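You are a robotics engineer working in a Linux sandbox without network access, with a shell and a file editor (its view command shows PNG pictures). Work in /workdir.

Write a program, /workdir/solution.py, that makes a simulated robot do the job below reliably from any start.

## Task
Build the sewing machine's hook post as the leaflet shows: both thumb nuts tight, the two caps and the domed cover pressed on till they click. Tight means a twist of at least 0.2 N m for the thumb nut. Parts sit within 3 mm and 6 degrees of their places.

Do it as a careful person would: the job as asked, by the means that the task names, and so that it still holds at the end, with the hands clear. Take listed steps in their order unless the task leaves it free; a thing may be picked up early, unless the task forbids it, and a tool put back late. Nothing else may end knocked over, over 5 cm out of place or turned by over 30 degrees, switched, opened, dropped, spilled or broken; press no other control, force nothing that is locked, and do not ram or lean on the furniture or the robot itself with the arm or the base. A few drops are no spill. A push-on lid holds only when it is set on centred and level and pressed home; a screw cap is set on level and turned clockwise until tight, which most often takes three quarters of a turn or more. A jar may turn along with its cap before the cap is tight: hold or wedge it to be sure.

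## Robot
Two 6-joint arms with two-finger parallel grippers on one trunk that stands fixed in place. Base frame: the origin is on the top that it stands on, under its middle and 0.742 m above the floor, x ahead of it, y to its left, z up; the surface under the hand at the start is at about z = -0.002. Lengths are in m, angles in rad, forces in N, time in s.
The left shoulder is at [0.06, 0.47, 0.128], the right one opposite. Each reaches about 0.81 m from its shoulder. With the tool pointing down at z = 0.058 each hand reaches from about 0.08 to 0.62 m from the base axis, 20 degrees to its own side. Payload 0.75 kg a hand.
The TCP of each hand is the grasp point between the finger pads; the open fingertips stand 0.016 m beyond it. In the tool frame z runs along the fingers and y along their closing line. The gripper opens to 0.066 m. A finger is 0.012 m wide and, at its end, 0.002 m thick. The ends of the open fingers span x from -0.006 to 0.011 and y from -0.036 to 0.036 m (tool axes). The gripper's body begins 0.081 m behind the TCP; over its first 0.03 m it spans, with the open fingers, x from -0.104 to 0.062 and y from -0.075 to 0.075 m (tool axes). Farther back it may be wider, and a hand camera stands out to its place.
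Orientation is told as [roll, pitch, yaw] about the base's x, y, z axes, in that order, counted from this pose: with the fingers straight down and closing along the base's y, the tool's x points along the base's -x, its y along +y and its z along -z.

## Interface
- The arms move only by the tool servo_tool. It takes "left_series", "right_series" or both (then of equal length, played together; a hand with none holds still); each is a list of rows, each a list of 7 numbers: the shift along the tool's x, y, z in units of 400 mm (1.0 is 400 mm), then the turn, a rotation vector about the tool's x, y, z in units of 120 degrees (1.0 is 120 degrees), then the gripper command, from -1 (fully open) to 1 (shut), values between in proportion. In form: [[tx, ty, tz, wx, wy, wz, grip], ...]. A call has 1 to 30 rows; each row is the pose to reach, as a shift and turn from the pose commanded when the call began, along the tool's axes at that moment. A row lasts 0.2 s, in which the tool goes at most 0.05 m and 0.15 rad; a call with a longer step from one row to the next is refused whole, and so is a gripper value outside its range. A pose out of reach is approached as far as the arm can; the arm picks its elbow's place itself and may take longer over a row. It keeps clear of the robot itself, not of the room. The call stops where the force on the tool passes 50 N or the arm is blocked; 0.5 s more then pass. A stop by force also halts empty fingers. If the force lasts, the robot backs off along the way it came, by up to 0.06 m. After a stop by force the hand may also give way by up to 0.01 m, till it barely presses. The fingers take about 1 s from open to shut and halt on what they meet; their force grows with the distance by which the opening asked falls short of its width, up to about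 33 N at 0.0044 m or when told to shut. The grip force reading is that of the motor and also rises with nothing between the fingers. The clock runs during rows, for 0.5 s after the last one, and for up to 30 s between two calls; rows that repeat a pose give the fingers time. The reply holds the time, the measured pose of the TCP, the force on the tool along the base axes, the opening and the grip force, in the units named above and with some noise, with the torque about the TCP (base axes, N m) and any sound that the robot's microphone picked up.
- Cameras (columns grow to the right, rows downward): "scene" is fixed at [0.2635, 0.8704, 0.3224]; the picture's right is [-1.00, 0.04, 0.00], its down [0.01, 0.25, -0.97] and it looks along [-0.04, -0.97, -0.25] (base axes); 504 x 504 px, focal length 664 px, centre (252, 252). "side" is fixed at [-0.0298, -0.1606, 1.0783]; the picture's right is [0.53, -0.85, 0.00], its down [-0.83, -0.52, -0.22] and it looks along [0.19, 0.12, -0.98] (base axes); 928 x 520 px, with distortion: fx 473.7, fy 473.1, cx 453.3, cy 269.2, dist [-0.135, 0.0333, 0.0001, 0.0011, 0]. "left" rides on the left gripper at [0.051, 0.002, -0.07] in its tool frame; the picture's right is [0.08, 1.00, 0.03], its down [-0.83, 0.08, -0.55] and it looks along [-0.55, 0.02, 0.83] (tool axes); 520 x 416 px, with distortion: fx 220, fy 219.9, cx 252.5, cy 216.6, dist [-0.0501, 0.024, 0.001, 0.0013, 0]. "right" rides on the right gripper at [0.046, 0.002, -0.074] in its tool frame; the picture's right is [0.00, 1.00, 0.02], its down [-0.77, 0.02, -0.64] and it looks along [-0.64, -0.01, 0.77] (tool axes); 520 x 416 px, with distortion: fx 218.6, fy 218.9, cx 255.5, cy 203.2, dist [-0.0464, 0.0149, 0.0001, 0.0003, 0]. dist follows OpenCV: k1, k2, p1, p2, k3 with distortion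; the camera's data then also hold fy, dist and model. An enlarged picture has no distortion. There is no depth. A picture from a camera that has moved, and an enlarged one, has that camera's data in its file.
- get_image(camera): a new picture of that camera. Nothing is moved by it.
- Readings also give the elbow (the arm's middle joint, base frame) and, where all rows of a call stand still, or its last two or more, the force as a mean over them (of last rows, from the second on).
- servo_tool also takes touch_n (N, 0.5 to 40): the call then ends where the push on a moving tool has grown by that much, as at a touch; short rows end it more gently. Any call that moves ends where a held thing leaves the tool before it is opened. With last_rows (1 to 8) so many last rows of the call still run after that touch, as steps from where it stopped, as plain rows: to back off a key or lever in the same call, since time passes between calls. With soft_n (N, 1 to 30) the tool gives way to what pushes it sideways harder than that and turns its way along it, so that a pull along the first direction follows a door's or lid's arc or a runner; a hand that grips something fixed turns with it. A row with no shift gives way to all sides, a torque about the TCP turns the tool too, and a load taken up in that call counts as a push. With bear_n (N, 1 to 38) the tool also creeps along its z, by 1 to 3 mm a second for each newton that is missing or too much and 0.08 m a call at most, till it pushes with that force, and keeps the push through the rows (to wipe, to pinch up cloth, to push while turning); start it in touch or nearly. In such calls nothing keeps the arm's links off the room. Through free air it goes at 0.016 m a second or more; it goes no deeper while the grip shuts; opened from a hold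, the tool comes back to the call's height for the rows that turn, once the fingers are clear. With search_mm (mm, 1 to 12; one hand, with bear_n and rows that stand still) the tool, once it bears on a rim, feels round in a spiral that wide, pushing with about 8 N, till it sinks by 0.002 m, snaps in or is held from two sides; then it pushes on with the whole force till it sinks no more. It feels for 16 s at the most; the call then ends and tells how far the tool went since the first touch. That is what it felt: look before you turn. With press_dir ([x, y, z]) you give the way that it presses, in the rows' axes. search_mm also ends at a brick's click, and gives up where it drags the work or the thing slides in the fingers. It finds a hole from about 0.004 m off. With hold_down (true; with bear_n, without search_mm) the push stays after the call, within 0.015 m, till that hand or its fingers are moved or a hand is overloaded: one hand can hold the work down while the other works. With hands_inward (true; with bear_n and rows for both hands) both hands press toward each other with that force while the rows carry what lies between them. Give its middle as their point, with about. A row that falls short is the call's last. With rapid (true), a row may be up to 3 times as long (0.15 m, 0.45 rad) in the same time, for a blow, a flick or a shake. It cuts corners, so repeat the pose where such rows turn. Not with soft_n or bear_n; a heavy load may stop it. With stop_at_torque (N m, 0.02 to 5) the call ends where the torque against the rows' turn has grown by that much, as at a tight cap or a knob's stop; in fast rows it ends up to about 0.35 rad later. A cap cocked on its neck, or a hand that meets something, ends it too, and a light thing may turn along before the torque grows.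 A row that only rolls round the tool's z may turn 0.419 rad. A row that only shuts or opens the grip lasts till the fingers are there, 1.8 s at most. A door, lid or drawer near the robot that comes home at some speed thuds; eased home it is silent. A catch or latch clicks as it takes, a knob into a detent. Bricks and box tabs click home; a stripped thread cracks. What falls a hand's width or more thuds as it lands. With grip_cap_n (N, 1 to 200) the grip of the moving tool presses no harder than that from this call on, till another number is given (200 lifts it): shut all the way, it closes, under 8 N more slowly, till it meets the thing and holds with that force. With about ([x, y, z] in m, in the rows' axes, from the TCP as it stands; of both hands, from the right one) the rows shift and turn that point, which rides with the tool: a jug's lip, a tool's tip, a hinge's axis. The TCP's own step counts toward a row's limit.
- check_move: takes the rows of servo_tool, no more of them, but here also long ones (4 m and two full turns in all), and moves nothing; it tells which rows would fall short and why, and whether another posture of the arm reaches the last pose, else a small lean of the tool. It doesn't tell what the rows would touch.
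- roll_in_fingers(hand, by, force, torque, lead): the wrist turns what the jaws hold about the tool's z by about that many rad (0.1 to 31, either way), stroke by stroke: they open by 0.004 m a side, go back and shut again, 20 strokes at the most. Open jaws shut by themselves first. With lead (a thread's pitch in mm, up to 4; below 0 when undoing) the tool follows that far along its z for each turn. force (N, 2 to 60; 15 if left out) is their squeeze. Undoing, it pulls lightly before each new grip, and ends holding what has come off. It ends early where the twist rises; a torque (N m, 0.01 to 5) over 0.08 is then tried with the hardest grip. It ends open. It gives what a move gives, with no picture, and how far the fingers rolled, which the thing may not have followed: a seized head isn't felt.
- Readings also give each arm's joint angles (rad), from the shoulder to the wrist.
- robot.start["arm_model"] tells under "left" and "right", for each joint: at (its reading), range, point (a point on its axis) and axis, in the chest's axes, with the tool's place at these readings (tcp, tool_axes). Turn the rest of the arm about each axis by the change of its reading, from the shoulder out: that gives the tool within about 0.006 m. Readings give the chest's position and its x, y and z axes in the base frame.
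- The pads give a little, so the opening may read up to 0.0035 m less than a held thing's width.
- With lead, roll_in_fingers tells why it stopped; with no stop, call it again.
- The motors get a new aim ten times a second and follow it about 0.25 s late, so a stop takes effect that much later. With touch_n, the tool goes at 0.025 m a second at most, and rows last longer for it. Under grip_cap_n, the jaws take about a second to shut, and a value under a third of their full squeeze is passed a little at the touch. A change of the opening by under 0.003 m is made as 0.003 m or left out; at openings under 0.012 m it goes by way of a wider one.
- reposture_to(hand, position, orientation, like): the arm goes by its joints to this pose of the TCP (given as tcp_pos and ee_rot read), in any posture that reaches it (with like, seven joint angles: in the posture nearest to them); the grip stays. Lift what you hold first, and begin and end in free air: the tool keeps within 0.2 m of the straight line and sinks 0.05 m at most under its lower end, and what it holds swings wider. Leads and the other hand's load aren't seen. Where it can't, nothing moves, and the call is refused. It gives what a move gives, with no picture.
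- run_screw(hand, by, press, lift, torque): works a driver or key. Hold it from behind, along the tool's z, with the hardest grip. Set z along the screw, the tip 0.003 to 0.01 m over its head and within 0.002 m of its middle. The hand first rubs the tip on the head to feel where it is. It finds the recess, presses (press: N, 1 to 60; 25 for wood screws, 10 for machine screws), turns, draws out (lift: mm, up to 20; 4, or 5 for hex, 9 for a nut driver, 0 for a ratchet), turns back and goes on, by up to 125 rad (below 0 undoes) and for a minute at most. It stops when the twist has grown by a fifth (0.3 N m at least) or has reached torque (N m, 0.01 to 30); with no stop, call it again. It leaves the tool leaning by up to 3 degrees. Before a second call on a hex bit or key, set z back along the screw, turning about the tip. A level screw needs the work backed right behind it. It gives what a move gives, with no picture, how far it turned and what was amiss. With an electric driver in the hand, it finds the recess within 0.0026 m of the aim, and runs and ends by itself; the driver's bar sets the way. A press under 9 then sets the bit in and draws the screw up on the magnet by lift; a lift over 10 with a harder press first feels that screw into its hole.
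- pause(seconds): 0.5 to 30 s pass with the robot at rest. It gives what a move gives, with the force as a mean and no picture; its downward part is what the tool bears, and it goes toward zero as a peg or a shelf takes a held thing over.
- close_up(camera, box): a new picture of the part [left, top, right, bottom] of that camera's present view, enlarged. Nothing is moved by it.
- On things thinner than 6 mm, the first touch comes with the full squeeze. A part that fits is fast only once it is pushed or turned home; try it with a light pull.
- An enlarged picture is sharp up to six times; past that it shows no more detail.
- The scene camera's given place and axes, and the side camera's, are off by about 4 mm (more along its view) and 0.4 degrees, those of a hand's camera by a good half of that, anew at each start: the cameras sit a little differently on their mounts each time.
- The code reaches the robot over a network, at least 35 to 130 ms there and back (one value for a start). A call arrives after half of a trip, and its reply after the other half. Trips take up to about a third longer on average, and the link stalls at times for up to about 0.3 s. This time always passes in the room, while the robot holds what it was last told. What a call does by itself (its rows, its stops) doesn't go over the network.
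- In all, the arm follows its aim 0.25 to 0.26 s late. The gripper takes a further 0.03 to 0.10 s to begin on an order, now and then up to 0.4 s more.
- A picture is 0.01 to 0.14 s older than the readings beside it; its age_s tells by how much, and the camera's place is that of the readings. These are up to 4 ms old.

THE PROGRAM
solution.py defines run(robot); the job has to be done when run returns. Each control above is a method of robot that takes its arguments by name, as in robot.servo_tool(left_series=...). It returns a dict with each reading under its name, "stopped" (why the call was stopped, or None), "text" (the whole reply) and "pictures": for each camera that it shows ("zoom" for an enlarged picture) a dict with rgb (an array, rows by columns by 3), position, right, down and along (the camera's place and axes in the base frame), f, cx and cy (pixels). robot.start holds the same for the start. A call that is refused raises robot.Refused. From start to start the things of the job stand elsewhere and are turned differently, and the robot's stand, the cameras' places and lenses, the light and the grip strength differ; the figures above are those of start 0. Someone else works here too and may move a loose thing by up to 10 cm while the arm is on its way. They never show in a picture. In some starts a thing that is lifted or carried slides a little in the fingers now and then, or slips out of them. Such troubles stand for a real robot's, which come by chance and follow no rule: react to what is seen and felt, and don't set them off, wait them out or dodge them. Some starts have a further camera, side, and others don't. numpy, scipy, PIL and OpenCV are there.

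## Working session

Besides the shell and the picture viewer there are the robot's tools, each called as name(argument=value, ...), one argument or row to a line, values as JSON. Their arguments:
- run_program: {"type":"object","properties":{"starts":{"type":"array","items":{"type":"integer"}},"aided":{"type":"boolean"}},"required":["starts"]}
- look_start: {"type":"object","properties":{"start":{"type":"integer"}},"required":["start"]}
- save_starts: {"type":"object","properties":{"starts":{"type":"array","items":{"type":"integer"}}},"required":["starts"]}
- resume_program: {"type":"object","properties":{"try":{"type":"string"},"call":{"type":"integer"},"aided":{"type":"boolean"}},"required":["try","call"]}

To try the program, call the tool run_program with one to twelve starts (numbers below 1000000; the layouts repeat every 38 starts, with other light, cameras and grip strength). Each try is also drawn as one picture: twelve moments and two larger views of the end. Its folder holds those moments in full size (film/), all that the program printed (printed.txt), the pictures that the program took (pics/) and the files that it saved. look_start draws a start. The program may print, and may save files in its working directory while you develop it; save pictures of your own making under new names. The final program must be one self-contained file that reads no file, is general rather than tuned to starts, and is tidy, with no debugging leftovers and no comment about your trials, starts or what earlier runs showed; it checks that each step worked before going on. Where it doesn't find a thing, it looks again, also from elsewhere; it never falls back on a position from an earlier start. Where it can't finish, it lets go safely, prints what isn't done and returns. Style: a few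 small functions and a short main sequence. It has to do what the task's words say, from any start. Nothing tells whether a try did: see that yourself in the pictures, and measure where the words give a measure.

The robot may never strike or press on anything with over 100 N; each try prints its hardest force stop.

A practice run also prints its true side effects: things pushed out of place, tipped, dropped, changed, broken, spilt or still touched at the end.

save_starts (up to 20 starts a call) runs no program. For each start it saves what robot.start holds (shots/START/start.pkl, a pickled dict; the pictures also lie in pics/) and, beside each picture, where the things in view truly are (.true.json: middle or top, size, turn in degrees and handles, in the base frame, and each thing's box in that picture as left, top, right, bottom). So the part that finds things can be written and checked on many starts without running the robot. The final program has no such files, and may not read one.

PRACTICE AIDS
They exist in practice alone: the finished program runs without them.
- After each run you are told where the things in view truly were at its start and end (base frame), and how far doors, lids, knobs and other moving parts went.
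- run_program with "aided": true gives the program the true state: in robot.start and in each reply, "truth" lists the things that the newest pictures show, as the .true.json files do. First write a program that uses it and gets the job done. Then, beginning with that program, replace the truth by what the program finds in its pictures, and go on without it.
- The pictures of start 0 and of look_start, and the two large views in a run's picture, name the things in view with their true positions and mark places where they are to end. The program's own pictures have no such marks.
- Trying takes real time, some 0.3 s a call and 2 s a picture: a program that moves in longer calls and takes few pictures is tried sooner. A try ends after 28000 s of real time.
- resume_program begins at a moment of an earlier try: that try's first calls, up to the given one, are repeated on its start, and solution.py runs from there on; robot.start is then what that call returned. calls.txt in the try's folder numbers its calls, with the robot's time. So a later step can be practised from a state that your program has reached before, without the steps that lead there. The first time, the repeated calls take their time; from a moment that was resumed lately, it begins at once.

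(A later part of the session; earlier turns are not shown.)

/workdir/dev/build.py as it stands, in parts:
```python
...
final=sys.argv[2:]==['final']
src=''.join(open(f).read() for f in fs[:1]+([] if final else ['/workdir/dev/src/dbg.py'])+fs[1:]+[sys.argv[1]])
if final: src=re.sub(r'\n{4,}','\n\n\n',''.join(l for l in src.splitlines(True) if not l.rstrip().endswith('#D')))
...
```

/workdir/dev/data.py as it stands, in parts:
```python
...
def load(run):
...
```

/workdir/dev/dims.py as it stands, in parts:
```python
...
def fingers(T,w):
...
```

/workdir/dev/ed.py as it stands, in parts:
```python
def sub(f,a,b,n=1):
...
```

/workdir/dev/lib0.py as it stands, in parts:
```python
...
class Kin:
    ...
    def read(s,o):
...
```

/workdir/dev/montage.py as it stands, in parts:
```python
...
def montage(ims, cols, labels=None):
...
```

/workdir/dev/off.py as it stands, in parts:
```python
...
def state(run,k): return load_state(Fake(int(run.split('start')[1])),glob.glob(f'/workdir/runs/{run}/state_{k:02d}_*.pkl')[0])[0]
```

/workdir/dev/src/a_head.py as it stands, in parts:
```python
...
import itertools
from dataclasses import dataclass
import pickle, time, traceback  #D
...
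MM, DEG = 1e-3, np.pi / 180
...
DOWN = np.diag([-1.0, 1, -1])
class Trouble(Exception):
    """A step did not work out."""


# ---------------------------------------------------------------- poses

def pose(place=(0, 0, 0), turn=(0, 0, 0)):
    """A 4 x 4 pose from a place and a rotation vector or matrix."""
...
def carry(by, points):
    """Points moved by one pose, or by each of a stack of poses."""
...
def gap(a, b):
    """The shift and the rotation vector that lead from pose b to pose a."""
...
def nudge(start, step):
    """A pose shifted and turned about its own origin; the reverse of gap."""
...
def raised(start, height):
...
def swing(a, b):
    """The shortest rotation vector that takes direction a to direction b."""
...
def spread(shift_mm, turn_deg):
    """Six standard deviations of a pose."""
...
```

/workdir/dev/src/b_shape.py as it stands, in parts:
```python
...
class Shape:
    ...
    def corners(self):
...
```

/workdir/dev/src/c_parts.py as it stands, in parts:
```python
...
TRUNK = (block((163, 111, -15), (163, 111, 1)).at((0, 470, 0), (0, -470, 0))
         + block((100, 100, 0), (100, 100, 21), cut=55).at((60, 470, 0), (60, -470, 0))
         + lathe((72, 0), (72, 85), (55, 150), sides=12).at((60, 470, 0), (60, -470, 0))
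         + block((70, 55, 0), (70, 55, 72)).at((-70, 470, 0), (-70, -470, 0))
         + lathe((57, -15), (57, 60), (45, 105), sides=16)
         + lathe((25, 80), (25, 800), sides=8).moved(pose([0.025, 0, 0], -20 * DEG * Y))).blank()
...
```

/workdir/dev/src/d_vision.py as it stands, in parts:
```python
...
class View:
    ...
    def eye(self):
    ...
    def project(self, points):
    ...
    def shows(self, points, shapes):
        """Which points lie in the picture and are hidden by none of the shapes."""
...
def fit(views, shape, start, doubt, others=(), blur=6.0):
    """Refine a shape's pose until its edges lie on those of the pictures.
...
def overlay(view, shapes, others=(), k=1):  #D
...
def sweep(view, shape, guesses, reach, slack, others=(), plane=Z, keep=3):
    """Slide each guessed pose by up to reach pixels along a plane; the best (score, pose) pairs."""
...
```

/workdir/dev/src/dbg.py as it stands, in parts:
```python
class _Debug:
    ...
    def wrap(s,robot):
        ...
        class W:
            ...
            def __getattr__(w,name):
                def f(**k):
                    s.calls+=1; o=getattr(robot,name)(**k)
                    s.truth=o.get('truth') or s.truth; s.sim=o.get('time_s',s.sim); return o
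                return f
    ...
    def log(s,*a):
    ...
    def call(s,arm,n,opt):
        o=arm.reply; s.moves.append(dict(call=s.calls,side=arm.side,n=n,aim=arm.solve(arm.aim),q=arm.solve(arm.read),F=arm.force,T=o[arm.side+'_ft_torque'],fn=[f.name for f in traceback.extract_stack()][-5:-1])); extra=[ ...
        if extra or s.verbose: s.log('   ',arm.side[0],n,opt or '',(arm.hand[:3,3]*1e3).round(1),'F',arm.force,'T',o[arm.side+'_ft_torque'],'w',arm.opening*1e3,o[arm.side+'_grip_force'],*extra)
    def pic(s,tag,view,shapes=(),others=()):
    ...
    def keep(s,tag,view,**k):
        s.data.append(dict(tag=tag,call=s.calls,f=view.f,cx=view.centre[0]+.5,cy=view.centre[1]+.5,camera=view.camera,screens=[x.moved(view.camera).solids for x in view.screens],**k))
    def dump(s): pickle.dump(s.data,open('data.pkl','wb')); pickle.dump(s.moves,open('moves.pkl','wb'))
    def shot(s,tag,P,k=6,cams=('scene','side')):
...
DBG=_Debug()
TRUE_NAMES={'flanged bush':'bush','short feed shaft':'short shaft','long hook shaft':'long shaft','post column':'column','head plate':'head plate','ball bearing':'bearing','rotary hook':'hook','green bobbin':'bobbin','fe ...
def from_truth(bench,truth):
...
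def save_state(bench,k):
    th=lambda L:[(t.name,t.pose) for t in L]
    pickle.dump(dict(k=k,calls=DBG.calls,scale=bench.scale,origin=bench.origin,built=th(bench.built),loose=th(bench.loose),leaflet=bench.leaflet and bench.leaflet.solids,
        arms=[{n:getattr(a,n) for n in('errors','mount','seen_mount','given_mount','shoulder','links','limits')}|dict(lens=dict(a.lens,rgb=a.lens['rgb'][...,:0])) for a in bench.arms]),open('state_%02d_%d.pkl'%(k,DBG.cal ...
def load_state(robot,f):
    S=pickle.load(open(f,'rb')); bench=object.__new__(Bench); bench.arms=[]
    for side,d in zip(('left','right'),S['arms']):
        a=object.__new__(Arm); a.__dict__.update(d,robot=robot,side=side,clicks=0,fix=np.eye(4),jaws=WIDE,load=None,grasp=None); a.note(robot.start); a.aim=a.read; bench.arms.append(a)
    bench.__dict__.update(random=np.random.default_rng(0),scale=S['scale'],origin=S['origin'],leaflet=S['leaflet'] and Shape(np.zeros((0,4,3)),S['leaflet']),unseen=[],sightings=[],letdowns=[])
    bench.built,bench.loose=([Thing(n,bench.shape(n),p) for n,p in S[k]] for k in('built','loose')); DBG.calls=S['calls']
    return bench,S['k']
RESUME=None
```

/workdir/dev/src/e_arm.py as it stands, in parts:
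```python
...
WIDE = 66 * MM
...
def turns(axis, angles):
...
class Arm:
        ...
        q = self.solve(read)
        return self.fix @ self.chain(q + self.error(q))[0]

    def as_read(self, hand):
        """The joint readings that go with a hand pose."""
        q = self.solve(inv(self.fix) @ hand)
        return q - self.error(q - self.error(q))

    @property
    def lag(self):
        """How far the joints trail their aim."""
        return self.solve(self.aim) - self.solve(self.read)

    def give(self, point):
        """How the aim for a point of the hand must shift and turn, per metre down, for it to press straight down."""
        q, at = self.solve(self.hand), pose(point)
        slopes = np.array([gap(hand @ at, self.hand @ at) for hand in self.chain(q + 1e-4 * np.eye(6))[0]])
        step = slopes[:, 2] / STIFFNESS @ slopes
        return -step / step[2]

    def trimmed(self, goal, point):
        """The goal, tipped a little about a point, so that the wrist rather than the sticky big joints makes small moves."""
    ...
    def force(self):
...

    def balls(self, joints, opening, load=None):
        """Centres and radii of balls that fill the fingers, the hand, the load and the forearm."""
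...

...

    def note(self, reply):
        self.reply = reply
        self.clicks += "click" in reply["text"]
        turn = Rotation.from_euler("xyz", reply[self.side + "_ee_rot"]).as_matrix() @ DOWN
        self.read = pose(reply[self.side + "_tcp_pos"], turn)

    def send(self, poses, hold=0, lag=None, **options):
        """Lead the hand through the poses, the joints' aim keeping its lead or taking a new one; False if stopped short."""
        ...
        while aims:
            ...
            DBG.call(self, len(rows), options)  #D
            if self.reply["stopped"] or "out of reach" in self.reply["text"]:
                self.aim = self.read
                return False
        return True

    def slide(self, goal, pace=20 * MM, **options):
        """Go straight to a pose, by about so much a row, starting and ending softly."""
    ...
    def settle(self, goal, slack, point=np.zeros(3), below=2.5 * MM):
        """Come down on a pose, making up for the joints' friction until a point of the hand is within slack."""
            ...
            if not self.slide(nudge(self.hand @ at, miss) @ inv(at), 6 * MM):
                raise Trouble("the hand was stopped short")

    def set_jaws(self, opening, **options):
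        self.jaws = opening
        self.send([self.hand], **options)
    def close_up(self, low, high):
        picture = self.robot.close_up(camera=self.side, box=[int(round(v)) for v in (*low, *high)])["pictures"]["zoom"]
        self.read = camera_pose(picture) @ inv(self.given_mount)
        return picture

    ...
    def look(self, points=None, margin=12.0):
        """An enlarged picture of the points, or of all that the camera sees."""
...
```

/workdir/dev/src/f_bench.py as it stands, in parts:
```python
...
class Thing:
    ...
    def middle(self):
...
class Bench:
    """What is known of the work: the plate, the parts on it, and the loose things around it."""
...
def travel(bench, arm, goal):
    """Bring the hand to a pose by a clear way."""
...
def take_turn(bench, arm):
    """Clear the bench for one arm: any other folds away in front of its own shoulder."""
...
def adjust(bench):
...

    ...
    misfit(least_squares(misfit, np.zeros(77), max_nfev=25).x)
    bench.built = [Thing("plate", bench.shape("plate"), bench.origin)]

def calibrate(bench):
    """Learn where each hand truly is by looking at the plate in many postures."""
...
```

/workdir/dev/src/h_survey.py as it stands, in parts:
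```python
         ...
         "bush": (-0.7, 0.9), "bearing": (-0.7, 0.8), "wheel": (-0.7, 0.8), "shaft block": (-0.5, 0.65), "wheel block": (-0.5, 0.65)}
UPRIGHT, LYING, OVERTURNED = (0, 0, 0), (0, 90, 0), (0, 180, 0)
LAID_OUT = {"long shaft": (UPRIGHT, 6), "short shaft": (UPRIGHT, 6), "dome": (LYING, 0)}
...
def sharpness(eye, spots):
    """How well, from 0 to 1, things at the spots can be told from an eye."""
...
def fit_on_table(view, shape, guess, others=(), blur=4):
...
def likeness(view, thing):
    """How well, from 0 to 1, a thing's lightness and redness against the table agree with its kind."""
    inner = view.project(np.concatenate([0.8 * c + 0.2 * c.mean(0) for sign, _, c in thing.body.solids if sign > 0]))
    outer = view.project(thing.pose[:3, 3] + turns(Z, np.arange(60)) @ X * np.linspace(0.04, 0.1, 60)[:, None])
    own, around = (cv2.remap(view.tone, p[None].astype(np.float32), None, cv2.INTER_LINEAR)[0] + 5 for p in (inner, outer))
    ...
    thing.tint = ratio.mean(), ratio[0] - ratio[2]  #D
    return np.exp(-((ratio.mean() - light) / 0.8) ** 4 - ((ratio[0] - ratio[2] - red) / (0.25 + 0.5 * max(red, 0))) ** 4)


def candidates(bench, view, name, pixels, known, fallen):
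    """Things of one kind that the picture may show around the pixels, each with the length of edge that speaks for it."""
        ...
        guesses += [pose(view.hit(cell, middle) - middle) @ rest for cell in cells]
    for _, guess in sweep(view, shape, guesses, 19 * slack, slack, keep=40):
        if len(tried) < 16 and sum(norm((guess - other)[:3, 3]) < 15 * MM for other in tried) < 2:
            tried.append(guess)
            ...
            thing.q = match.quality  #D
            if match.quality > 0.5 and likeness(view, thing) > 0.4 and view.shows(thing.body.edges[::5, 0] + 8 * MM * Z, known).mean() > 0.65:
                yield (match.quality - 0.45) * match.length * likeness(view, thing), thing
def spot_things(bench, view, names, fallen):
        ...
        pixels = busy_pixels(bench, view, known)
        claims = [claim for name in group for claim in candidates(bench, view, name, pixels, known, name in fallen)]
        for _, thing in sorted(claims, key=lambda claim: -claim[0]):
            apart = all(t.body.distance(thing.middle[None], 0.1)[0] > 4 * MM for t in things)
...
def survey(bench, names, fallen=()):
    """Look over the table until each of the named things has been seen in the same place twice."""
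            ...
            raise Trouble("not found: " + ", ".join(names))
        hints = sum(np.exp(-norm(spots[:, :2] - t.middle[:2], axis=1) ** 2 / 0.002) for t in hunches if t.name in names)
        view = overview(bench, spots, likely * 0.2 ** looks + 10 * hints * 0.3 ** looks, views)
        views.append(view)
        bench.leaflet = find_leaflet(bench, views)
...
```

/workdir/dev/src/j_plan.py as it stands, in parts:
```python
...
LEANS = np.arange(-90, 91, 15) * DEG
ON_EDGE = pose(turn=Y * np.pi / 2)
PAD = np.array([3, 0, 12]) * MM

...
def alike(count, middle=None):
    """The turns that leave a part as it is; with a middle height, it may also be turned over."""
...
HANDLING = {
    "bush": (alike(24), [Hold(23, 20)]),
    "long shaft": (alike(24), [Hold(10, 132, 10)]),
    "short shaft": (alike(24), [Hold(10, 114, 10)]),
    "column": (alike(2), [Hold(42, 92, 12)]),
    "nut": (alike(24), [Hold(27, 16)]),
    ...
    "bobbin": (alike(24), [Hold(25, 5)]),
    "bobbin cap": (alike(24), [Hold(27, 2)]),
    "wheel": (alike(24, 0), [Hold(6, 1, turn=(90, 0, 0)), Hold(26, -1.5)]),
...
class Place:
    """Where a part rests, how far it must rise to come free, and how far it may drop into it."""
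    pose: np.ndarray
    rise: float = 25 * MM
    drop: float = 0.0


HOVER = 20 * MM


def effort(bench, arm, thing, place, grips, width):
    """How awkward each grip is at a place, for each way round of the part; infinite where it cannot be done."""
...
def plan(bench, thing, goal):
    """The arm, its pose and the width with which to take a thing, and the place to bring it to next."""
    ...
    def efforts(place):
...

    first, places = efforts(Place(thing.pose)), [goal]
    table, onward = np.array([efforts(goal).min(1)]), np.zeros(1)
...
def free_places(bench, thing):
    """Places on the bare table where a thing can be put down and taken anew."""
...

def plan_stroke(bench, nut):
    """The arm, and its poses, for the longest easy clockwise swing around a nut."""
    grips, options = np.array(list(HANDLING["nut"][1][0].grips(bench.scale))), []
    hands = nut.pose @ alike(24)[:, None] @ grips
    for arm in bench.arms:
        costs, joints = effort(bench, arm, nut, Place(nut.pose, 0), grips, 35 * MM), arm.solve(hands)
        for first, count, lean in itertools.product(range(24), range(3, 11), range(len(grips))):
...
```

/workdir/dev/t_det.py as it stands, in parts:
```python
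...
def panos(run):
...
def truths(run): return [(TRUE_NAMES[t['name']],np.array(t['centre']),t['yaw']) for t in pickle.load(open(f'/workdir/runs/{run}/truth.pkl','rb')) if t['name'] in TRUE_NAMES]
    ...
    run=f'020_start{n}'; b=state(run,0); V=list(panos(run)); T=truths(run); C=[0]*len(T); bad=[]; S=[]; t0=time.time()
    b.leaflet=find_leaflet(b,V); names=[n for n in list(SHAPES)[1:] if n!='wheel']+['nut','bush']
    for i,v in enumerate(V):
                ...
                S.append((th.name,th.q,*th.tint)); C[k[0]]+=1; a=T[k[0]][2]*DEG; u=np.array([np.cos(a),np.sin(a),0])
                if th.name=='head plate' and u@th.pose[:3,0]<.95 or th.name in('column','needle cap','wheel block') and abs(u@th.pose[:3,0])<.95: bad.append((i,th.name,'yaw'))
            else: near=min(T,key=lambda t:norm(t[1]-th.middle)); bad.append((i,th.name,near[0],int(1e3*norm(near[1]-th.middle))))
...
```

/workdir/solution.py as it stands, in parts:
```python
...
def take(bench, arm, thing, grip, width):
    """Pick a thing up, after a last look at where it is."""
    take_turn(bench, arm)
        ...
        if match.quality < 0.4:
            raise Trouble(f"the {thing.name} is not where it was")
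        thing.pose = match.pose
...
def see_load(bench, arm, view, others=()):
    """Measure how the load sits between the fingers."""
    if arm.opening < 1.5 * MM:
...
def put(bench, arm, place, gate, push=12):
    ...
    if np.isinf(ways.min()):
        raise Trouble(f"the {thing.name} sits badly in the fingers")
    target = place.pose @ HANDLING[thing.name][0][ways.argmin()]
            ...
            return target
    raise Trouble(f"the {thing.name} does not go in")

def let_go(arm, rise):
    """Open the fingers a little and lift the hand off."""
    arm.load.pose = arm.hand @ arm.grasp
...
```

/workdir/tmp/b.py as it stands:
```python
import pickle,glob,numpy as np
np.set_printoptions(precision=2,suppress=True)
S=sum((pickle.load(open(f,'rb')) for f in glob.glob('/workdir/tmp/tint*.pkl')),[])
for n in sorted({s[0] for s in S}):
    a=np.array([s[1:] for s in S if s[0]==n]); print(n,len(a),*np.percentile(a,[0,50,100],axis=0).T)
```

```bash
cd /workdir && cat > dev/src/k_work.py <<'EOF'
# ---------------------------------------------------------------- taking and placing

def locate(bench, arm, thing):
    """Measure a loose thing's pose from close by."""
    others = [t.body for t in bench.built + bench.loose if t is not thing]
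    view = arm.look(thing.body.corners, 25)
    reach = 14 * MM * view.f / norm(view.eye - thing.middle)
    guesses = [nudge(thing.pose, np.r_[0, 0, 0, Z * a * DEG]) for a in (0, -5, 5)]
    guesses = [thing.pose] + [guess for _, guess in sweep(view, thing.shape, guesses, reach, 4, others, keep=2)]
    match = max((fit_on_table(view, thing.shape, guess, others, 6) for guess in guesses), key=lambda m: m.quality)
    DBG.log('pre', thing.name, match.quality, gap(match.pose, thing.pose) * 1e3); DBG.pic('pre', view, [thing.shape.moved(match.pose)], others); DBG.keep('pre', view, name=thing.name, pose=match.pose, scale=bench.scale)  #D
    if match.quality < 0.4:
        raise Lost(f"the {thing.name} is not where it was")
    thing.pose = match.pose if thing.name not in ROUND else nudge(thing.pose, np.r_[
        (match.pose - thing.pose)[:3, 3], swing(thing.pose[:3, 2], match.pose[:3, 2])])


def take(bench, arm, thing, grip, width):
    """Pick a thing up, after a last look at where it is."""
    take_turn(bench, arm)
    hold = inv(thing.pose) @ grip
    travel(bench, arm, raised(grip, 45 * MM))
    for height in (45 * MM, 22 * MM):
        arm.settle(raised(thing.pose @ hold, height), 4 * MM)
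        locate(bench, arm, thing)
    arm.jaws = min(width + 12 * MM, WIDE)
    arm.settle(raised(thing.pose @ hold, 15 * MM), 2 * MM, PAD)
    arm.settle(thing.pose @ hold, 0.8 * MM, PAD, 1.2 * MM)
    arm.set_jaws(0)
    DBG.log('gripped', arm.opening * 1e3, width * 1e3, gap(arm.hand, thing.pose @ hold) * 1e3)  #D
    if abs(arm.opening + MM - width) > 4 * MM:
        raise Trouble(f"the fingers missed the {thing.name}")
    arm.load, arm.grasp = thing, inv(arm.hand) @ thing.pose
    arm.grasp[1, 3] = inv(hold)[1, 3]
    arm.slide(raised(arm.hand, thing.rise + 25 * MM), 8 * MM)
    see_load(arm, arm.look(carry(arm.hand @ arm.grasp, thing.shape.corners), 20))


def see_load(arm, view, others=()):
    """Measure how the load sits between the fingers."""
    shape = arm.load.shape.moved(pose(-PAD) @ arm.grasp)
    match = fit([view], shape, arm.hand @ pose(PAD), spread([1.5, 0.5, 1.5], [1, 3, 1]), others, blur=10)
    DBG.log('load', match.quality, gap(inv(arm.hand @ pose(PAD)) @ match.pose, np.eye(4)) * 1e3); DBG.pic('load', view, [shape.moved(match.pose), *others]); DBG.keep('load', view, name=arm.load.name, hand=arm.hand, grasp=arm.grasp)  #D
    arm.grasp = inv(arm.hand) @ match.pose @ pose(-PAD) @ arm.grasp


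def align(bench, arm, body, host):
    """Correct the hand's pose, and that of its load, by a picture of the work around a body and of the part that bears it."""
    held = [arm.load.shape.moved(arm.hand @ arm.grasp)] if arm.load else []
    view = arm.look(np.concatenate([shape.corners for shape in [body, *held]]), 45)
    work = sum((t.body for t in bench.built[1:]), bench.built[0].body)
    pivot = pose([*body.corners.mean(0)[:2], body.corners[:, 2].min()])
    match = fit([view], work.moved(inv(pivot)), pivot, spread(1.5, 0.4), held or [body], blur=10)
    DBG.log('align', match.quality, gap(match.pose, pivot) * 1e3)  #D
    if match.quality > 0.4:
        arm.fix = pivot @ inv(match.pose) @ arm.fix
        view.camera = arm.hand @ arm.mount
    if host is not bench.built[0]:
        rest = [t.body for t in bench.built if t is not host] + (held or [body])
        match = fit([view], host.shape, host.pose, spread([0.3, 0.3, 0.01], [0.01, 0.01, 0.3]), rest)
        DBG.log('host', host.name, match.quality, gap(match.pose, host.pose) * 1e3)  #D
        host.pose = match.pose if match.quality > 0.5 else host.pose
    if held:
        see_load(arm, view, [work])
    return view, work


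def sink(arm, tip, target, push, clicks=np.inf):
    """Lower a frame that rides with the hand, circling a little, until it bears with the given force or something clicks."""
    phases, wrist = np.arange(1, 9) / 8, pose(-arm.links[2] * Z)
    circle = np.c_[np.cos(8 * phases), np.sin(8 * phases), 0 * phases] * np.sin(np.pi * phases)[:, None]
    free, level, wound, idle = arm.lag, (arm.hand @ tip)[2, 3], 0.0, np.clip(arm.force[2], 0, 8)
    for _ in range(60):
        now = arm.hand @ tip
        left = now[2, 3] - target[2, 3]
        DBG.log('  sink', gap(target, now) * 1e3, arm.force, arm.reply[arm.side + '_ft_torque'], arm.lag * 1e3)  #D
        if wound and arm.force[2] > idle + push or left < -4 * MM or arm.clicks > clicks:
            break
        more = max(now[2, 3] - level - 3 * MM, 0) - wound
        wound += more
        step = 0.6 * gap(arm.trimmed(raised(target, left) @ inv(tip), tip[:3, 3]) @ tip, now) + more * arm.give(tip[:3, 3])
        step[2] = -3 * MM - min(wound / 3, 4 * MM)
        level += step[2]
        if not arm.send([nudge(now, step * share) @ inv(tip) @ wrist @ pose(turn=0.008 * (wound > 0) * turn) @ inv(wrist)
                         for share, turn in zip(phases, circle)]):
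            break
    if wound:
        arm.send([arm.hand] * 6, lag=free)
        DBG.log('  relaxed', gap(target, arm.hand @ tip) * 1e3, arm.force)  #D


def put(bench, arm, place):
    """Bring the load over its place, let it down into it and let go."""
    thing, host, clicks = arm.load, place.host or bench.built[0], arm.clicks
    ways = effort(bench, arm, thing, replace(place, drop=place.drop + 6 * MM), inv(arm.grasp)[None], arm.opening)
    if np.isinf(ways.min()):
        raise Trouble(f"the {thing.name} sits badly in the fingers")
    seat = inv(host.pose) @ place.pose @ HANDLING[thing.name][0][ways.argmin()]
    body = thing.shape.moved(host.pose @ seat)

    def hover(height, slack):
        arm.settle(raised(host.pose @ seat @ inv(arm.grasp), height), slack, arm.grasp[:3, 3])

    travel(bench, arm, raised(host.pose @ seat @ inv(arm.grasp), place.rise + HOVER))
    align(bench, arm, body, host)
    hover(place.rise + 10 * MM, 2 * MM)
    for attempt in range(3):
        hover(place.gate + 8 * MM, 2 * MM)
        align(bench, arm, body, host)
        hover(place.gate + 3 * MM, 0.6 * MM)
        sink(arm, arm.grasp, host.pose @ seat, min(place.push + 8 * attempt, FIRM), clicks)
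        align(bench, arm, body, host)
        DBG.log('left', (arm.hand @ arm.grasp - place.pose)[2, 3] * 1e3)  #D
        if (arm.hand @ arm.grasp - place.pose)[2, 3] < place.drop + 1.8 * MM:
            return let_go(arm)
        DBG.shot('stuck', place.pose[:3, 3])  #D
    raise Trouble(f"the {thing.name} does not go in")


def let_go(arm):
    """Open the fingers a little and lift the hand off."""
    if arm.load:
        arm.load.pose, arm.load = arm.hand @ arm.grasp, None
    arm.set_jaws(arm.opening + 11 * MM)
    arm.slide(raised(arm.hand, 40 * MM), 8 * MM)
    arm.set_jaws(WIDE)


def offset(bench, arm, thing, place):
    """How far a part that was put in its place stands above it."""
    view, work = align(bench, arm, thing.body, place.host)
    guesses = [raised(thing.pose, (place.pose - thing.pose)[2, 3] * share) for share in (0, 1)]
    match = max((fit([view], thing.shape.moved(pose(turn=g[:3, :3])), pose(g[:3, 3]), spread([0.3, 0.3, 3], 1.5), [work], 10)
                 for g in guesses), key=lambda m: m.quality)
    seen = match.pose @ pose(turn=thing.pose[:3, :3])
    DBG.log('CHECK', thing.name, match.quality, gap(seen, place.pose)[:3] * 1e3, swing(seen[:3, 2], place.pose[:3, 2]) / DEG); DBG.pic('check', view, [thing.shape.moved(seen), work])  #D
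    if match.quality < 0.35:
        raise Lost(f"the {thing.name} is not in its place")
    thing.pose = seen
    return (seen - place.pose)[2, 3]


# ---------------------------------------------------------------- pressing and turning

def press(bench, thing, place):
    """Press a cap home with the fingertips."""
    top = thing.shape.corners[:, 2].max()
    arm, hand = plan_press(bench, thing, place, top)
    take_turn(bench, arm)
    travel(bench, arm, raised(hand, 30 * MM))
    align(bench, arm, thing.body, place.host)
    arm.set_jaws(PRESS_SPAN * bench.scale)
    arm.settle(raised(hand, 8 * MM), MM, TIP)
    clicks = arm.clicks
    sink(arm, pose(TIP), hand @ pose(TIP), FIRM + 8, clicks)
    DBG.log('pressed', arm.clicks - clicks)  #D
    arm.slide(raised(arm.hand, 30 * MM), 8 * MM)
    arm.set_jaws(WIDE)
    return arm


def tighten(bench, nut, place):
    """Screw a nut down stroke by stroke until it resists with more than the twist that is asked for."""
    arm, hands = plan_stroke(bench, nut, place)
    take_turn(bench, arm)
    arm.set_jaws(45 * MM)
    travel(bench, arm, raised(hands[0], 30 * MM))
    twists = []
    for stroke in range(60):
        if stroke % 5 == 0:
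            height = np.clip(offset(bench, arm, nut, place), 0, 8 * MM)
        arm.settle(raised(hands[0], height), 2 * MM, PAD)
        free, firm = arm.lag, 0
        arm.set_jaws(0)
        for hand in hands[1:]:
            moved = arm.send([raised(hand, height - 2 * MM)], lag=free, stop_at_torque=2 * TIGHT)
            twists.append(-arm.torque @ arm.hand[:3, 2])
            firm += not moved or twists[-1] > np.median(twists[:20]) + 1.4 * TIGHT
            if firm > 1:
                break
        DBG.log('twist', stroke, (np.array(twists[1 - len(hands):]) * 100).astype(int), arm.opening * 1e3)  #D
        arm.send([arm.hand] * 2, lag=free)
        arm.set_jaws(45 * MM)
        if firm > 1 and offset(bench, arm, nut, place) < 2 * MM:
            let_go(arm)
            return arm
        arm.send(raised(hands[::-1], height + 2 * MM), lag=free)
    raise Trouble("the nut does not get tight")


EOF
cat > dev/m_main.py <<'EOF'
# ---------------------------------------------------------------- the job

@dataclass
class Step:
    """A step of the leaflet: a part, what bears it, and its place, guided length and free fall (mm, on the plate)."""
    name: str
    host: str
    x: float
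    z: float
    gate: float
    drop: float = 0.0
    rise: float = 0.0


STEPS = [Step("bush", "plate", 19, 11, 18, 2), Step("bush", "plate", -19, 11, 18, 2),
         Step("long shaft", "bush", 19, 14, 24), Step("short shaft", "bush", -19, 14, 24),
         Step("column", "plate", 0, 29, 20, rise=140),
         Step("nut", "plate", 82, 35.5, 14, 5.5), Step("nut", "plate", -82, 35.5, 14, 5.5),
         Step("head plate", "column", 0, 138, 30.5), Step("bearing", "head plate", 19, 154, 14.5, 3.5),
         Step("hook", "bearing", 19, 161.5, 7), Step("bobbin", "hook", 19, 172.5, 16, 3.5),
         Step("bobbin cap", "hook", 19, 183.5, 5, 1.5), Step("wheel", "head plate", -22, 170, 11, 1),
         Step("needle cap", "head plate", -22, 170.4, 13, 1.5), Step("dome", "head plate", 19, 154, 38.5, 2)]
CLICKING = ["bobbin cap", "needle cap", "dome"]


def place_of(bench, step):
    size = MM * bench.scale
    nominal = bench.origin @ pose([step.x * size, 0, step.z * size], Y * np.pi / 2 * (step.name == "wheel"))
    host = min((t for t in bench.built if t.name == step.host), key=lambda t: norm((t.pose - nominal)[:2, 3]))
    return Place(host.pose @ inv(host.seat) @ nominal, max(step.gate, step.rise) * size, step.drop * size,
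                 step.gate * size, FIRM if step.name in CLICKING else 8, host), nominal


def install(bench, step):
    """Fetch a part, set it in its place, make it fast and check it."""
    goal, nominal = place_of(bench, step)
    thing = min((t for t in bench.loose if t.name == step.name), key=lambda t: norm((t.pose - nominal)[:3, 3]))
    clicks, place = sum(arm.clicks for arm in bench.arms), None
    for _ in range(5):
        arm, grip, width, place = plan(bench, thing, goal)
        bench.letdowns.append(grip)
        take(bench, arm, thing, grip, width)
        put(bench, arm, place)
        thing.rise = place.rise
        bench.letdowns.pop()
        if place is goal:
            break
    if step.name == "nut":
        arm = tighten(bench, thing, goal)
    for _ in range(2):
        if step.name in CLICKING and sum(arm.clicks for arm in bench.arms) == clicks:
            arm = press(bench, thing, goal)
    if step.name in CLICKING and sum(arm.clicks for arm in bench.arms) == clicks:
        raise Trouble(f"the {step.name} does not click")
    if offset(bench, arm, thing, goal) > 2.5 * MM:
        raise Trouble(f"the {step.name} is not seated")
    thing.pose, thing.seat = place_of(bench, step)
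    bench.loose.remove(thing)
    bench.built.append(thing)


def free_hands(bench):
    """Put down whatever a hand still holds."""
    for arm in bench.arms:
        if arm.load:
            places = free_places(bench, arm.load)
            put(bench, arm, min(places, key=lambda p: effort(bench, arm, arm.load, p, inv(arm.grasp)[None], arm.opening).min()))
        elif arm.jaws < WIDE:
            let_go(arm)


def persist(bench, step):
    """Work at a step until it is done, looking for the parts anew when one has gone astray."""
    for attempt in range(3):
        try:
            return install(bench, step)
        except Trouble as trouble:
            print(f"{trouble}; trying again")
            DBG.log('TROUBLE', trouble, traceback.format_exc().split('\n')[-6:-3]); DBG.shot('trouble', bench.origin[:3, 3], 2)  #D
            free_hands(bench)
            if isinstance(trouble, Lost):
                survey(bench, [t.name for t in bench.loose], [step.name])
    raise Trouble(f"the {step.name} could not be fitted")


def run(robot):
    robot = DBG.wrap(robot)  #D
    steps = list(STEPS)
    try:
        if RESUME:  #D
            bench, first = load_state(robot, RESUME); steps = steps[first:]  #D
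        else:  #D
            bench = Bench(robot)
            calibrate(bench)
            survey(bench, [step.name for step in STEPS] + ["shaft block", "wheel block"])
        while steps:
            save_state(bench, len(STEPS) - len(steps))  #D
            persist(bench, steps[0])
            steps.pop(0)
        take_turn(bench, None)
    except Trouble as trouble:
        print(f"{trouble}; not done:", ", ".join(step.name for step in steps))
    except Exception:  #D
        print(traceback.format_exc()[-500:]); DBG.log(traceback.format_exc())  #D
    DBG.dump()  #D
EOF
python3 - <<'EOF'
exec(open('/workdir/dev/ed.py').read())
sub('a_head','from dataclasses import dataclass','from dataclasses import dataclass, replace')
sub('a_head','''    """A step did not work out."""
''','''    """A step did not work out."""


class Lost(Trouble):
    """A part is not where it was thought to be."""
''')
sub('h_survey','''    inner = view.project(np.concatenate([0.8 * c + 0.2 * c.mean(0) for sign, _, c in thing.body.solids if sign > 0]))
''','''    inner = view.project(thing.body.edges[:, 0] - MM * thing.body.edges[:, 2:].sum(1))
''')
sub('h_survey','''    for _, guess in sweep(view, shape, guesses, 19 * slack, slack, keep=40):
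''','''    for guess in slots + [guess for _, guess in sweep(view, shape, guesses, 19 * slack, slack, keep=40)]:
''')
sub('h_survey','def candidates(bench, view, name, pixels, known, fallen):','def candidates(bench, view, name, pixels, known, fallen, slots):')
sub('h_survey','''        claims = [claim for name in group for claim in candidates(bench, view, name, pixels, known, name in fallen)]
''','''        slots = [t.pose @ pose(19 * MM * bench.scale * Z, 90 * DEG * Y) for t in bench.loose + things if t.name == "wheel block"]
        claims = [claim for name in group
                  for claim in candidates(bench, view, name, pixels, known, name in fallen, slots * (name == "wheel"))]
''')
sub('f_bench','''    pose: np.ndarray

    @property
    def body''','''    pose: np.ndarray
    seat: np.ndarray = None
    rise: float = 25 * MM

    @property
    def body''')
sub('f_bench','bench.shape("plate"), bench.origin)]','bench.shape("plate"), bench.origin, bench.origin)]')
sub('j_plan','''    drop: float = 0.0
''','''    drop: float = 0.0
    gate: float = 0.0
    push: float = 3.0
    host: Thing = None
''')
sub('j_plan','ON_EDGE = pose(turn=Y * np.pi / 2)\nPAD = np.array([3, 0, 12]) * MM','PAD, TIP = np.array([[3, 0, 12], [3, 0, 16]]) * MM\nPRESS_SPAN, FIRM, TIGHT = 14 * MM, 30, 0.2')
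sub('j_plan','efforts(Place(thing.pose))','efforts(Place(thing.pose, thing.rise))')
sub('j_plan','def plan_stroke(bench, nut):','def plan_stroke(bench, nut, place):')
sub('j_plan','hands = nut.pose @ alike(24)','hands = place.pose @ alike(24)')
sub('j_plan','Place(nut.pose, 0)','Place(place.pose, 10 * MM)')
open('/workdir/dev/src/j_plan.py','a').write('''def plan_press(bench, cap, place, top):
    """The arm, and its pose, with the fingertips on top of a cap."""
    grips = np.array([pose(top * Z, Z * np.pi / 2) @ pose(turn=turns(Y, lean) @ DOWN) @ pose(-TIP) for lean in LEANS[4:9]])
    costs = np.array([effort(bench, arm, cap, Place(place.pose, 10 * MM), grips, PRESS_SPAN) for arm in bench.arms])
    if np.isinf(costs.min()):
        raise Trouble(f"no hand can press the {cap.name}")
    side, way, lean = np.unravel_index(costs.argmin(), costs.shape)
    return bench.arms[side], place.pose @ HANDLING[cap.name][0][way] @ grips[lean]


''')
sub('e_arm','''        self.clicks += "click" in reply["text"]
''','''        self.listen(reply)
''')
sub('e_arm','''    def note(self, reply):''','''    def listen(self, reply):
        self.clicks += any(sound in reply["text"] for sound in ("click", "snap"))
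        return reply

    def note(self, reply):''')
sub('e_arm','''        picture = self.robot.close_up(camera=self.side, box=[int(round(v)) for v in (*low, *high)])["pictures"]["zoom"]
''','''        reply = self.robot.close_up(camera=self.side, box=[int(round(v)) for v in (*low, *high)])
        picture = self.listen(reply)["pictures"]["zoom"]
''')
sub('e_arm','''    def balls(self''','''    @property
    def torque(self):
        return np.array(self.reply[self.side + "_ft_torque"])

    def balls(self''')
sub('e_arm','''            if self.reply["stopped"] or "out of reach" in self.reply["text"]:
                self.aim = self.read
                return False
''','''            stopped = self.reply["stopped"] or "out of reach" in self.reply["text"]
            if stopped:
                self.aim = self.read
            if self.load and self.opening < 2 * MM:
                name, self.load = self.load.name, None
                raise Lost(f"the {name} has slipped out of the fingers")
            if stopped:
                return False
''')
sub('e_arm','''                raise Trouble("the hand was stopped short")
''','''                raise Trouble("the hand was stopped short")
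        if norm(gap(goal @ at, self.hand @ at)[:3]) > 3 * slack + below:
            raise Trouble("the hand does not get to its place")
''')
s=open('/workdir/dev/src/dbg.py').read()
s=s.replace("    def dump(s): ","""    def pano(s,bench,view,i,names,hunches):
        s.n+=1; cv2.imwrite('pano%d.png'%s.n,view.rgb[...,::-1]); s.keep('pano',view,i=s.n); s.log('pano',s.n,'missing',len(names),names if len(names)<5 else '')
        if not names and s.truth:
            T=[(TRUE_NAMES.get(t['name']),np.array(t['centre'])) for t in s.seen.values()]
            s.log('SURVEY',i,[(t.name,round(d*1e3)) for t in bench.loose for d in [min([norm(c-t.middle) for n,c in T if n==t.name],default=0)] if d>.012])
    def dump(s):
        if s.truth:
            s.seen={}
            for cam in s.robot.start['pictures']:
                if cam in('scene','side'): s.robot.get_image(camera=cam)
            pickle.dump(list(s.seen.values()),open('end.pkl','wb'))
        s.log('END'); """)
s=s.replace("s.truth=o.get('truth') or s.truth;","s.truth=o.get('truth') or s.truth; s.seen.update({(t['name'],tuple(t['centre'])):t for t in o.get('truth') or []});")
s=s.replace("s.n=0;","s.n=0; s.seen={};")
s=s.replace("(t.name,t.pose) for t in L]","(t.name,t.pose,t.seat,t.rise) for t in L]; DBG.log('STEP',k)").replace("Thing(n,bench.shape(n),p) for n,p in S[k]","Thing(n,bench.shape(n),*p) for n,*p in S[k]")
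open('/workdir/dev/src/dbg.py','w').write(s)
EOF
python3 dev/build.py dev/m_main.py; unset F; (python3 dev/t_det.py 1 2 3 5 & python3 dev/t_det.py 7 15 27; wait); python3 tmp/b.py
```

```text
1566 lines
020_start1 31 44s long shaft:0 wheel:0 bush:1 bobbin cap:1 
   BAD []
020_start7 38 49s wheel:0 bush:1 head plate:1 bearing:1 
   BAD []
020_start2 32 47s wheel:0 long shaft:1 nut:1 dome:1 
   BAD [(2, 'dome', 'column', 81), (5, 'dome', 'column', 108)]
020_start15 41 48s wheel:0 column:1 
   BAD [(0, 'column', 'nut', 86), (0, 'wheel block', 'wheel', 16), (1, 'wheel block', 'wheel', 15), (1, 'dome', 'dome', 26), (1, 'bush', 'bearing', 9), (2, 'wheel block', 'wheel', 18), (3, 'wheel block', 'wheel', 15), (3, 'dome', 'wheel', 52), (4, 'shaft block', 'column', 401), (4, 'dome', 'column', 89), (5, 'column', 'nut', 73)]
020_start3 34 44s wheel:0 bush:1 bearing:1 nut:1 needle cap:1 
   BAD [(0, 'nut', 'bobbin cap', 13), (5, 'dome', 'column', 78)]
020_start27 36 44s wheel:0 dome:0 short shaft:1 column:1 
   BAD [(2, 'dome', 'short shaft', 103), (4, 'dome', 'shaft block', 85), (5, 'dome', 'nut', 239)]
020_start5 40 49s wheel:0 long shaft:1 
   BAD [(2, 'bobbin cap', 'nut', 21), (5, 'dome', 'needle cap', 90)]
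bearing 15 [0.54 0.65 0.8 ] [-0.71 -0.46 -0.15] [0.22 0.48 0.65]
bobbin 21 [0.6  0.7  0.76] [-0.53 -0.17  0.32] [-0.07  0.01  0.09]
bobbin cap 18 [0.59 0.86 0.93] [-1.34 -1.1  -0.69] [-0.09 -0.06 -0.01]
bush 31 [0.65 0.71 0.82] [-0.98 -0.73 -0.31] [0.72 0.97 1.15]
column 13 [0.64 0.75 0.82] [-0.63 -0.28  0.04] [0.03 0.06 0.08]
dome 11 [0.6  0.7  0.79] [-0.49 -0.22 -0.06] [-0.03  0.02  0.06]
head plate 13 [0.6  0.72 0.78] [-0.75 -0.55  0.11] [-0.37 -0.33 -0.28]
hook 18 [0.51 0.67 0.71] [-0.39 -0.27 -0.04] [-0.05  0.03  0.06]
long shaft 12 [0.56 0.73 0.81] [-0.57 -0.37 -0.24] [0.01 0.12 0.22]
needle cap 15 [0.69 0.75 0.9 ] [-0.44 -0.18  0.21] [-0.1   0.02  0.07]
nut 36 [0.62 0.7  0.84] [-1.9  -1.44 -0.75] [-0.1  -0.06 -0.01]
shaft block 19 [0.7  0.83 0.89] [-0.52 -0.37 -0.16] [0.29 0.57 0.68]
short shaft 16 [0.67 0.75 0.81] [-1.4  -1.24 -0.97] [-0.04  0.04  0.19]
wheel block 14 [0.66 0.78 0.83] [-0.67 -0.47 -0.24] [0.53 0.64 0.8 ]
```

```bash
cd /workdir && python3 - <<'EOF'
exec(open('/workdir/dev/ed.py').read())
s=open('/workdir/dev/src/h_survey.py').read(); a=s.index('TINTS ='); b=s.index('UPRIGHT, LYING')
open('/workdir/dev/src/h_survey.py','w').write(s[:a]+'''TINTS = {"nut": (-1.4, -0.05), "bobbin cap": (-1.1, -0.05), "short shaft": (-1.25, 0.05), "long shaft": (-0.3, 0.1),
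         "head plate": (-0.45, -0.35), "bush": (-0.7, 1), "bearing": (-0.45, 0.45), "wheel": (-0.7, 0.8),
         "shaft block": (-0.4, 0.55), "wheel block": (-0.45, 0.65)}
'''+s[b:])
sub('h_survey','(0.25 + 0.5 * max(red, 0))','(0.25 + 0.3 * max(red, 0))')
sub('/workdir/dev/t_det.py'," if n!='wheel'","")
EOF
(python3 dev/t_det.py 1 2 3 5 & python3 dev/t_det.py 7 15 27; wait) | grep -v BAD; python3 tmp/b.py | grep wheel
cat > tmp/a.py <<'EOF'
__name__='x'; exec(open('/workdir/dev/t_det.py').read())
ims=[];lab=[]
for n,nm in ((1,'long shaft'),(2,'long shaft'),(5,'long shaft'),(15,'column'),(27,'column')):
    run=f'020_start{n}'; b=state(run,0); V=list(panos(run))
    for t in truths(run):
      if t[0]==nm:
        for i,v in enumerate(V):
            if not v.shows(t[1][None],[TRUNK])[0] or sharpness(v.eye,t[1])==0: continue
            c=max(candidates(b,v,nm,v.project(t[1][None]),[TRUNK],False,[]),key=lambda c:c[0],default=None)
            u,w=v.project(t[1]).astype(int); im=overlay(v,[c[1].body] if c else [])[max(w-250,0):w+250,max(u-250,0):u+250]
            ims.append(cv2.resize(im,None,fx=.6,fy=.6,interpolation=cv2.INTER_AREA)); lab.append('%d/%d '%(n,i)+('%d %.2f'%(c[0],c[1].q) if c else '-'))
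cv2.imwrite('/workdir/tmp/m.jpg',montage(ims,5,lab))
EOF
python3 tmp/a.py
```

```text
020_start1 33 45s long shaft:0 bush:1 bobbin cap:1 
020_start7 39 50s bush:1 head plate:1 bearing:1 wheel:1 
020_start2 35 48s nut:1 dome:1 
020_start15 41 49s wheel:0 column:1 
020_start3 35 44s bush:1 bearing:1 wheel:1 nut:1 needle cap:1 
020_start27 37 44s dome:0 short shaft:1 column:1 wheel:1 
020_start5 43 51s long shaft:1 
wheel 10 [0.65 0.68 0.78] [-0.88 -0.71 -0.33] [0.65 0.87 1.1 ]
wheel block 14 [0.66 0.78 0.83] [-0.67 -0.47 -0.24] [0.53 0.64 0.8 ]
```

View /workdir/tmp/m.jpg

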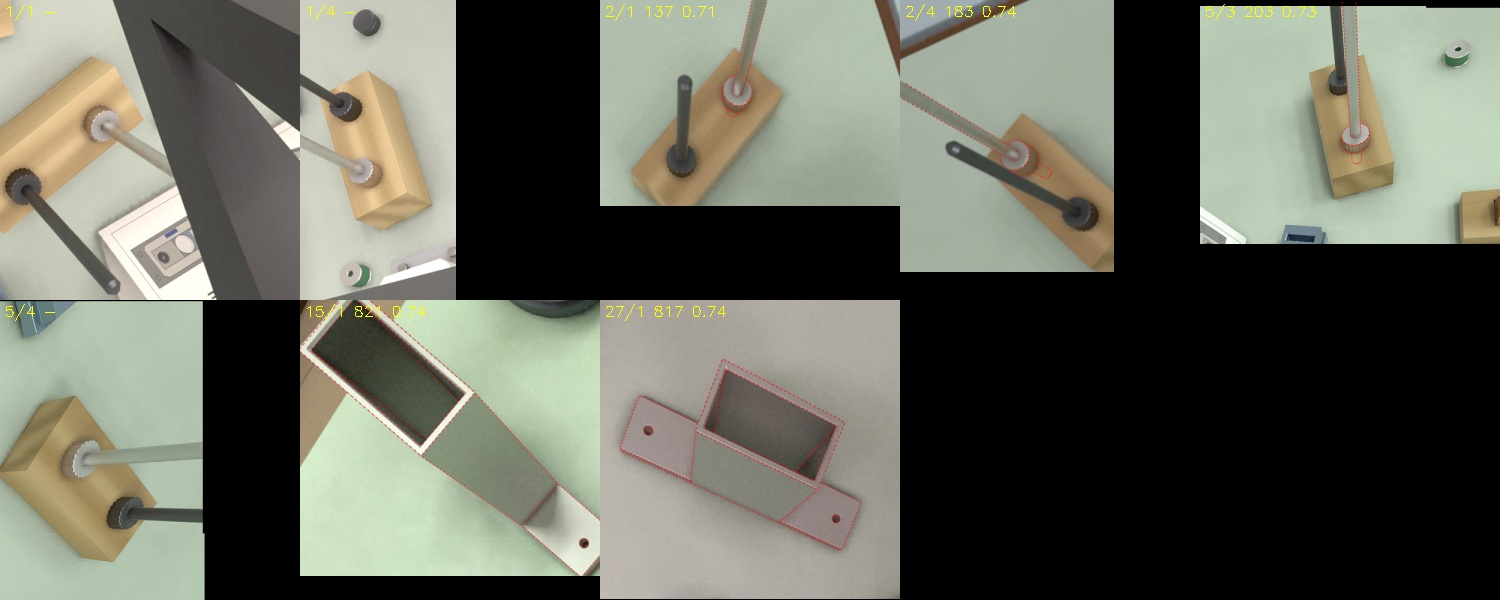

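```bash
cd /workdir && python3 - <<'EOF'
exec(open('/workdir/dev/ed.py').read())
sub('h_survey','''        hints = sum(np.exp(-norm(spots[:, :2] - t.middle[:2], axis=1) ** 2 / 0.002) for t in hunches if t.name in names)
''','''        hints = sum(np.exp(-norm(spots[:, :2] - t.middle[:2], axis=1) ** 2 / 0.002)
                    for t in hunches if t.name.split()[0] in " ".join(names))
''')
sub('h_survey','.mean() > 0.65','.mean() > 0.55')
EOF
python3 dev/build.py dev/m_main.py
```

```text
1568 lines
```

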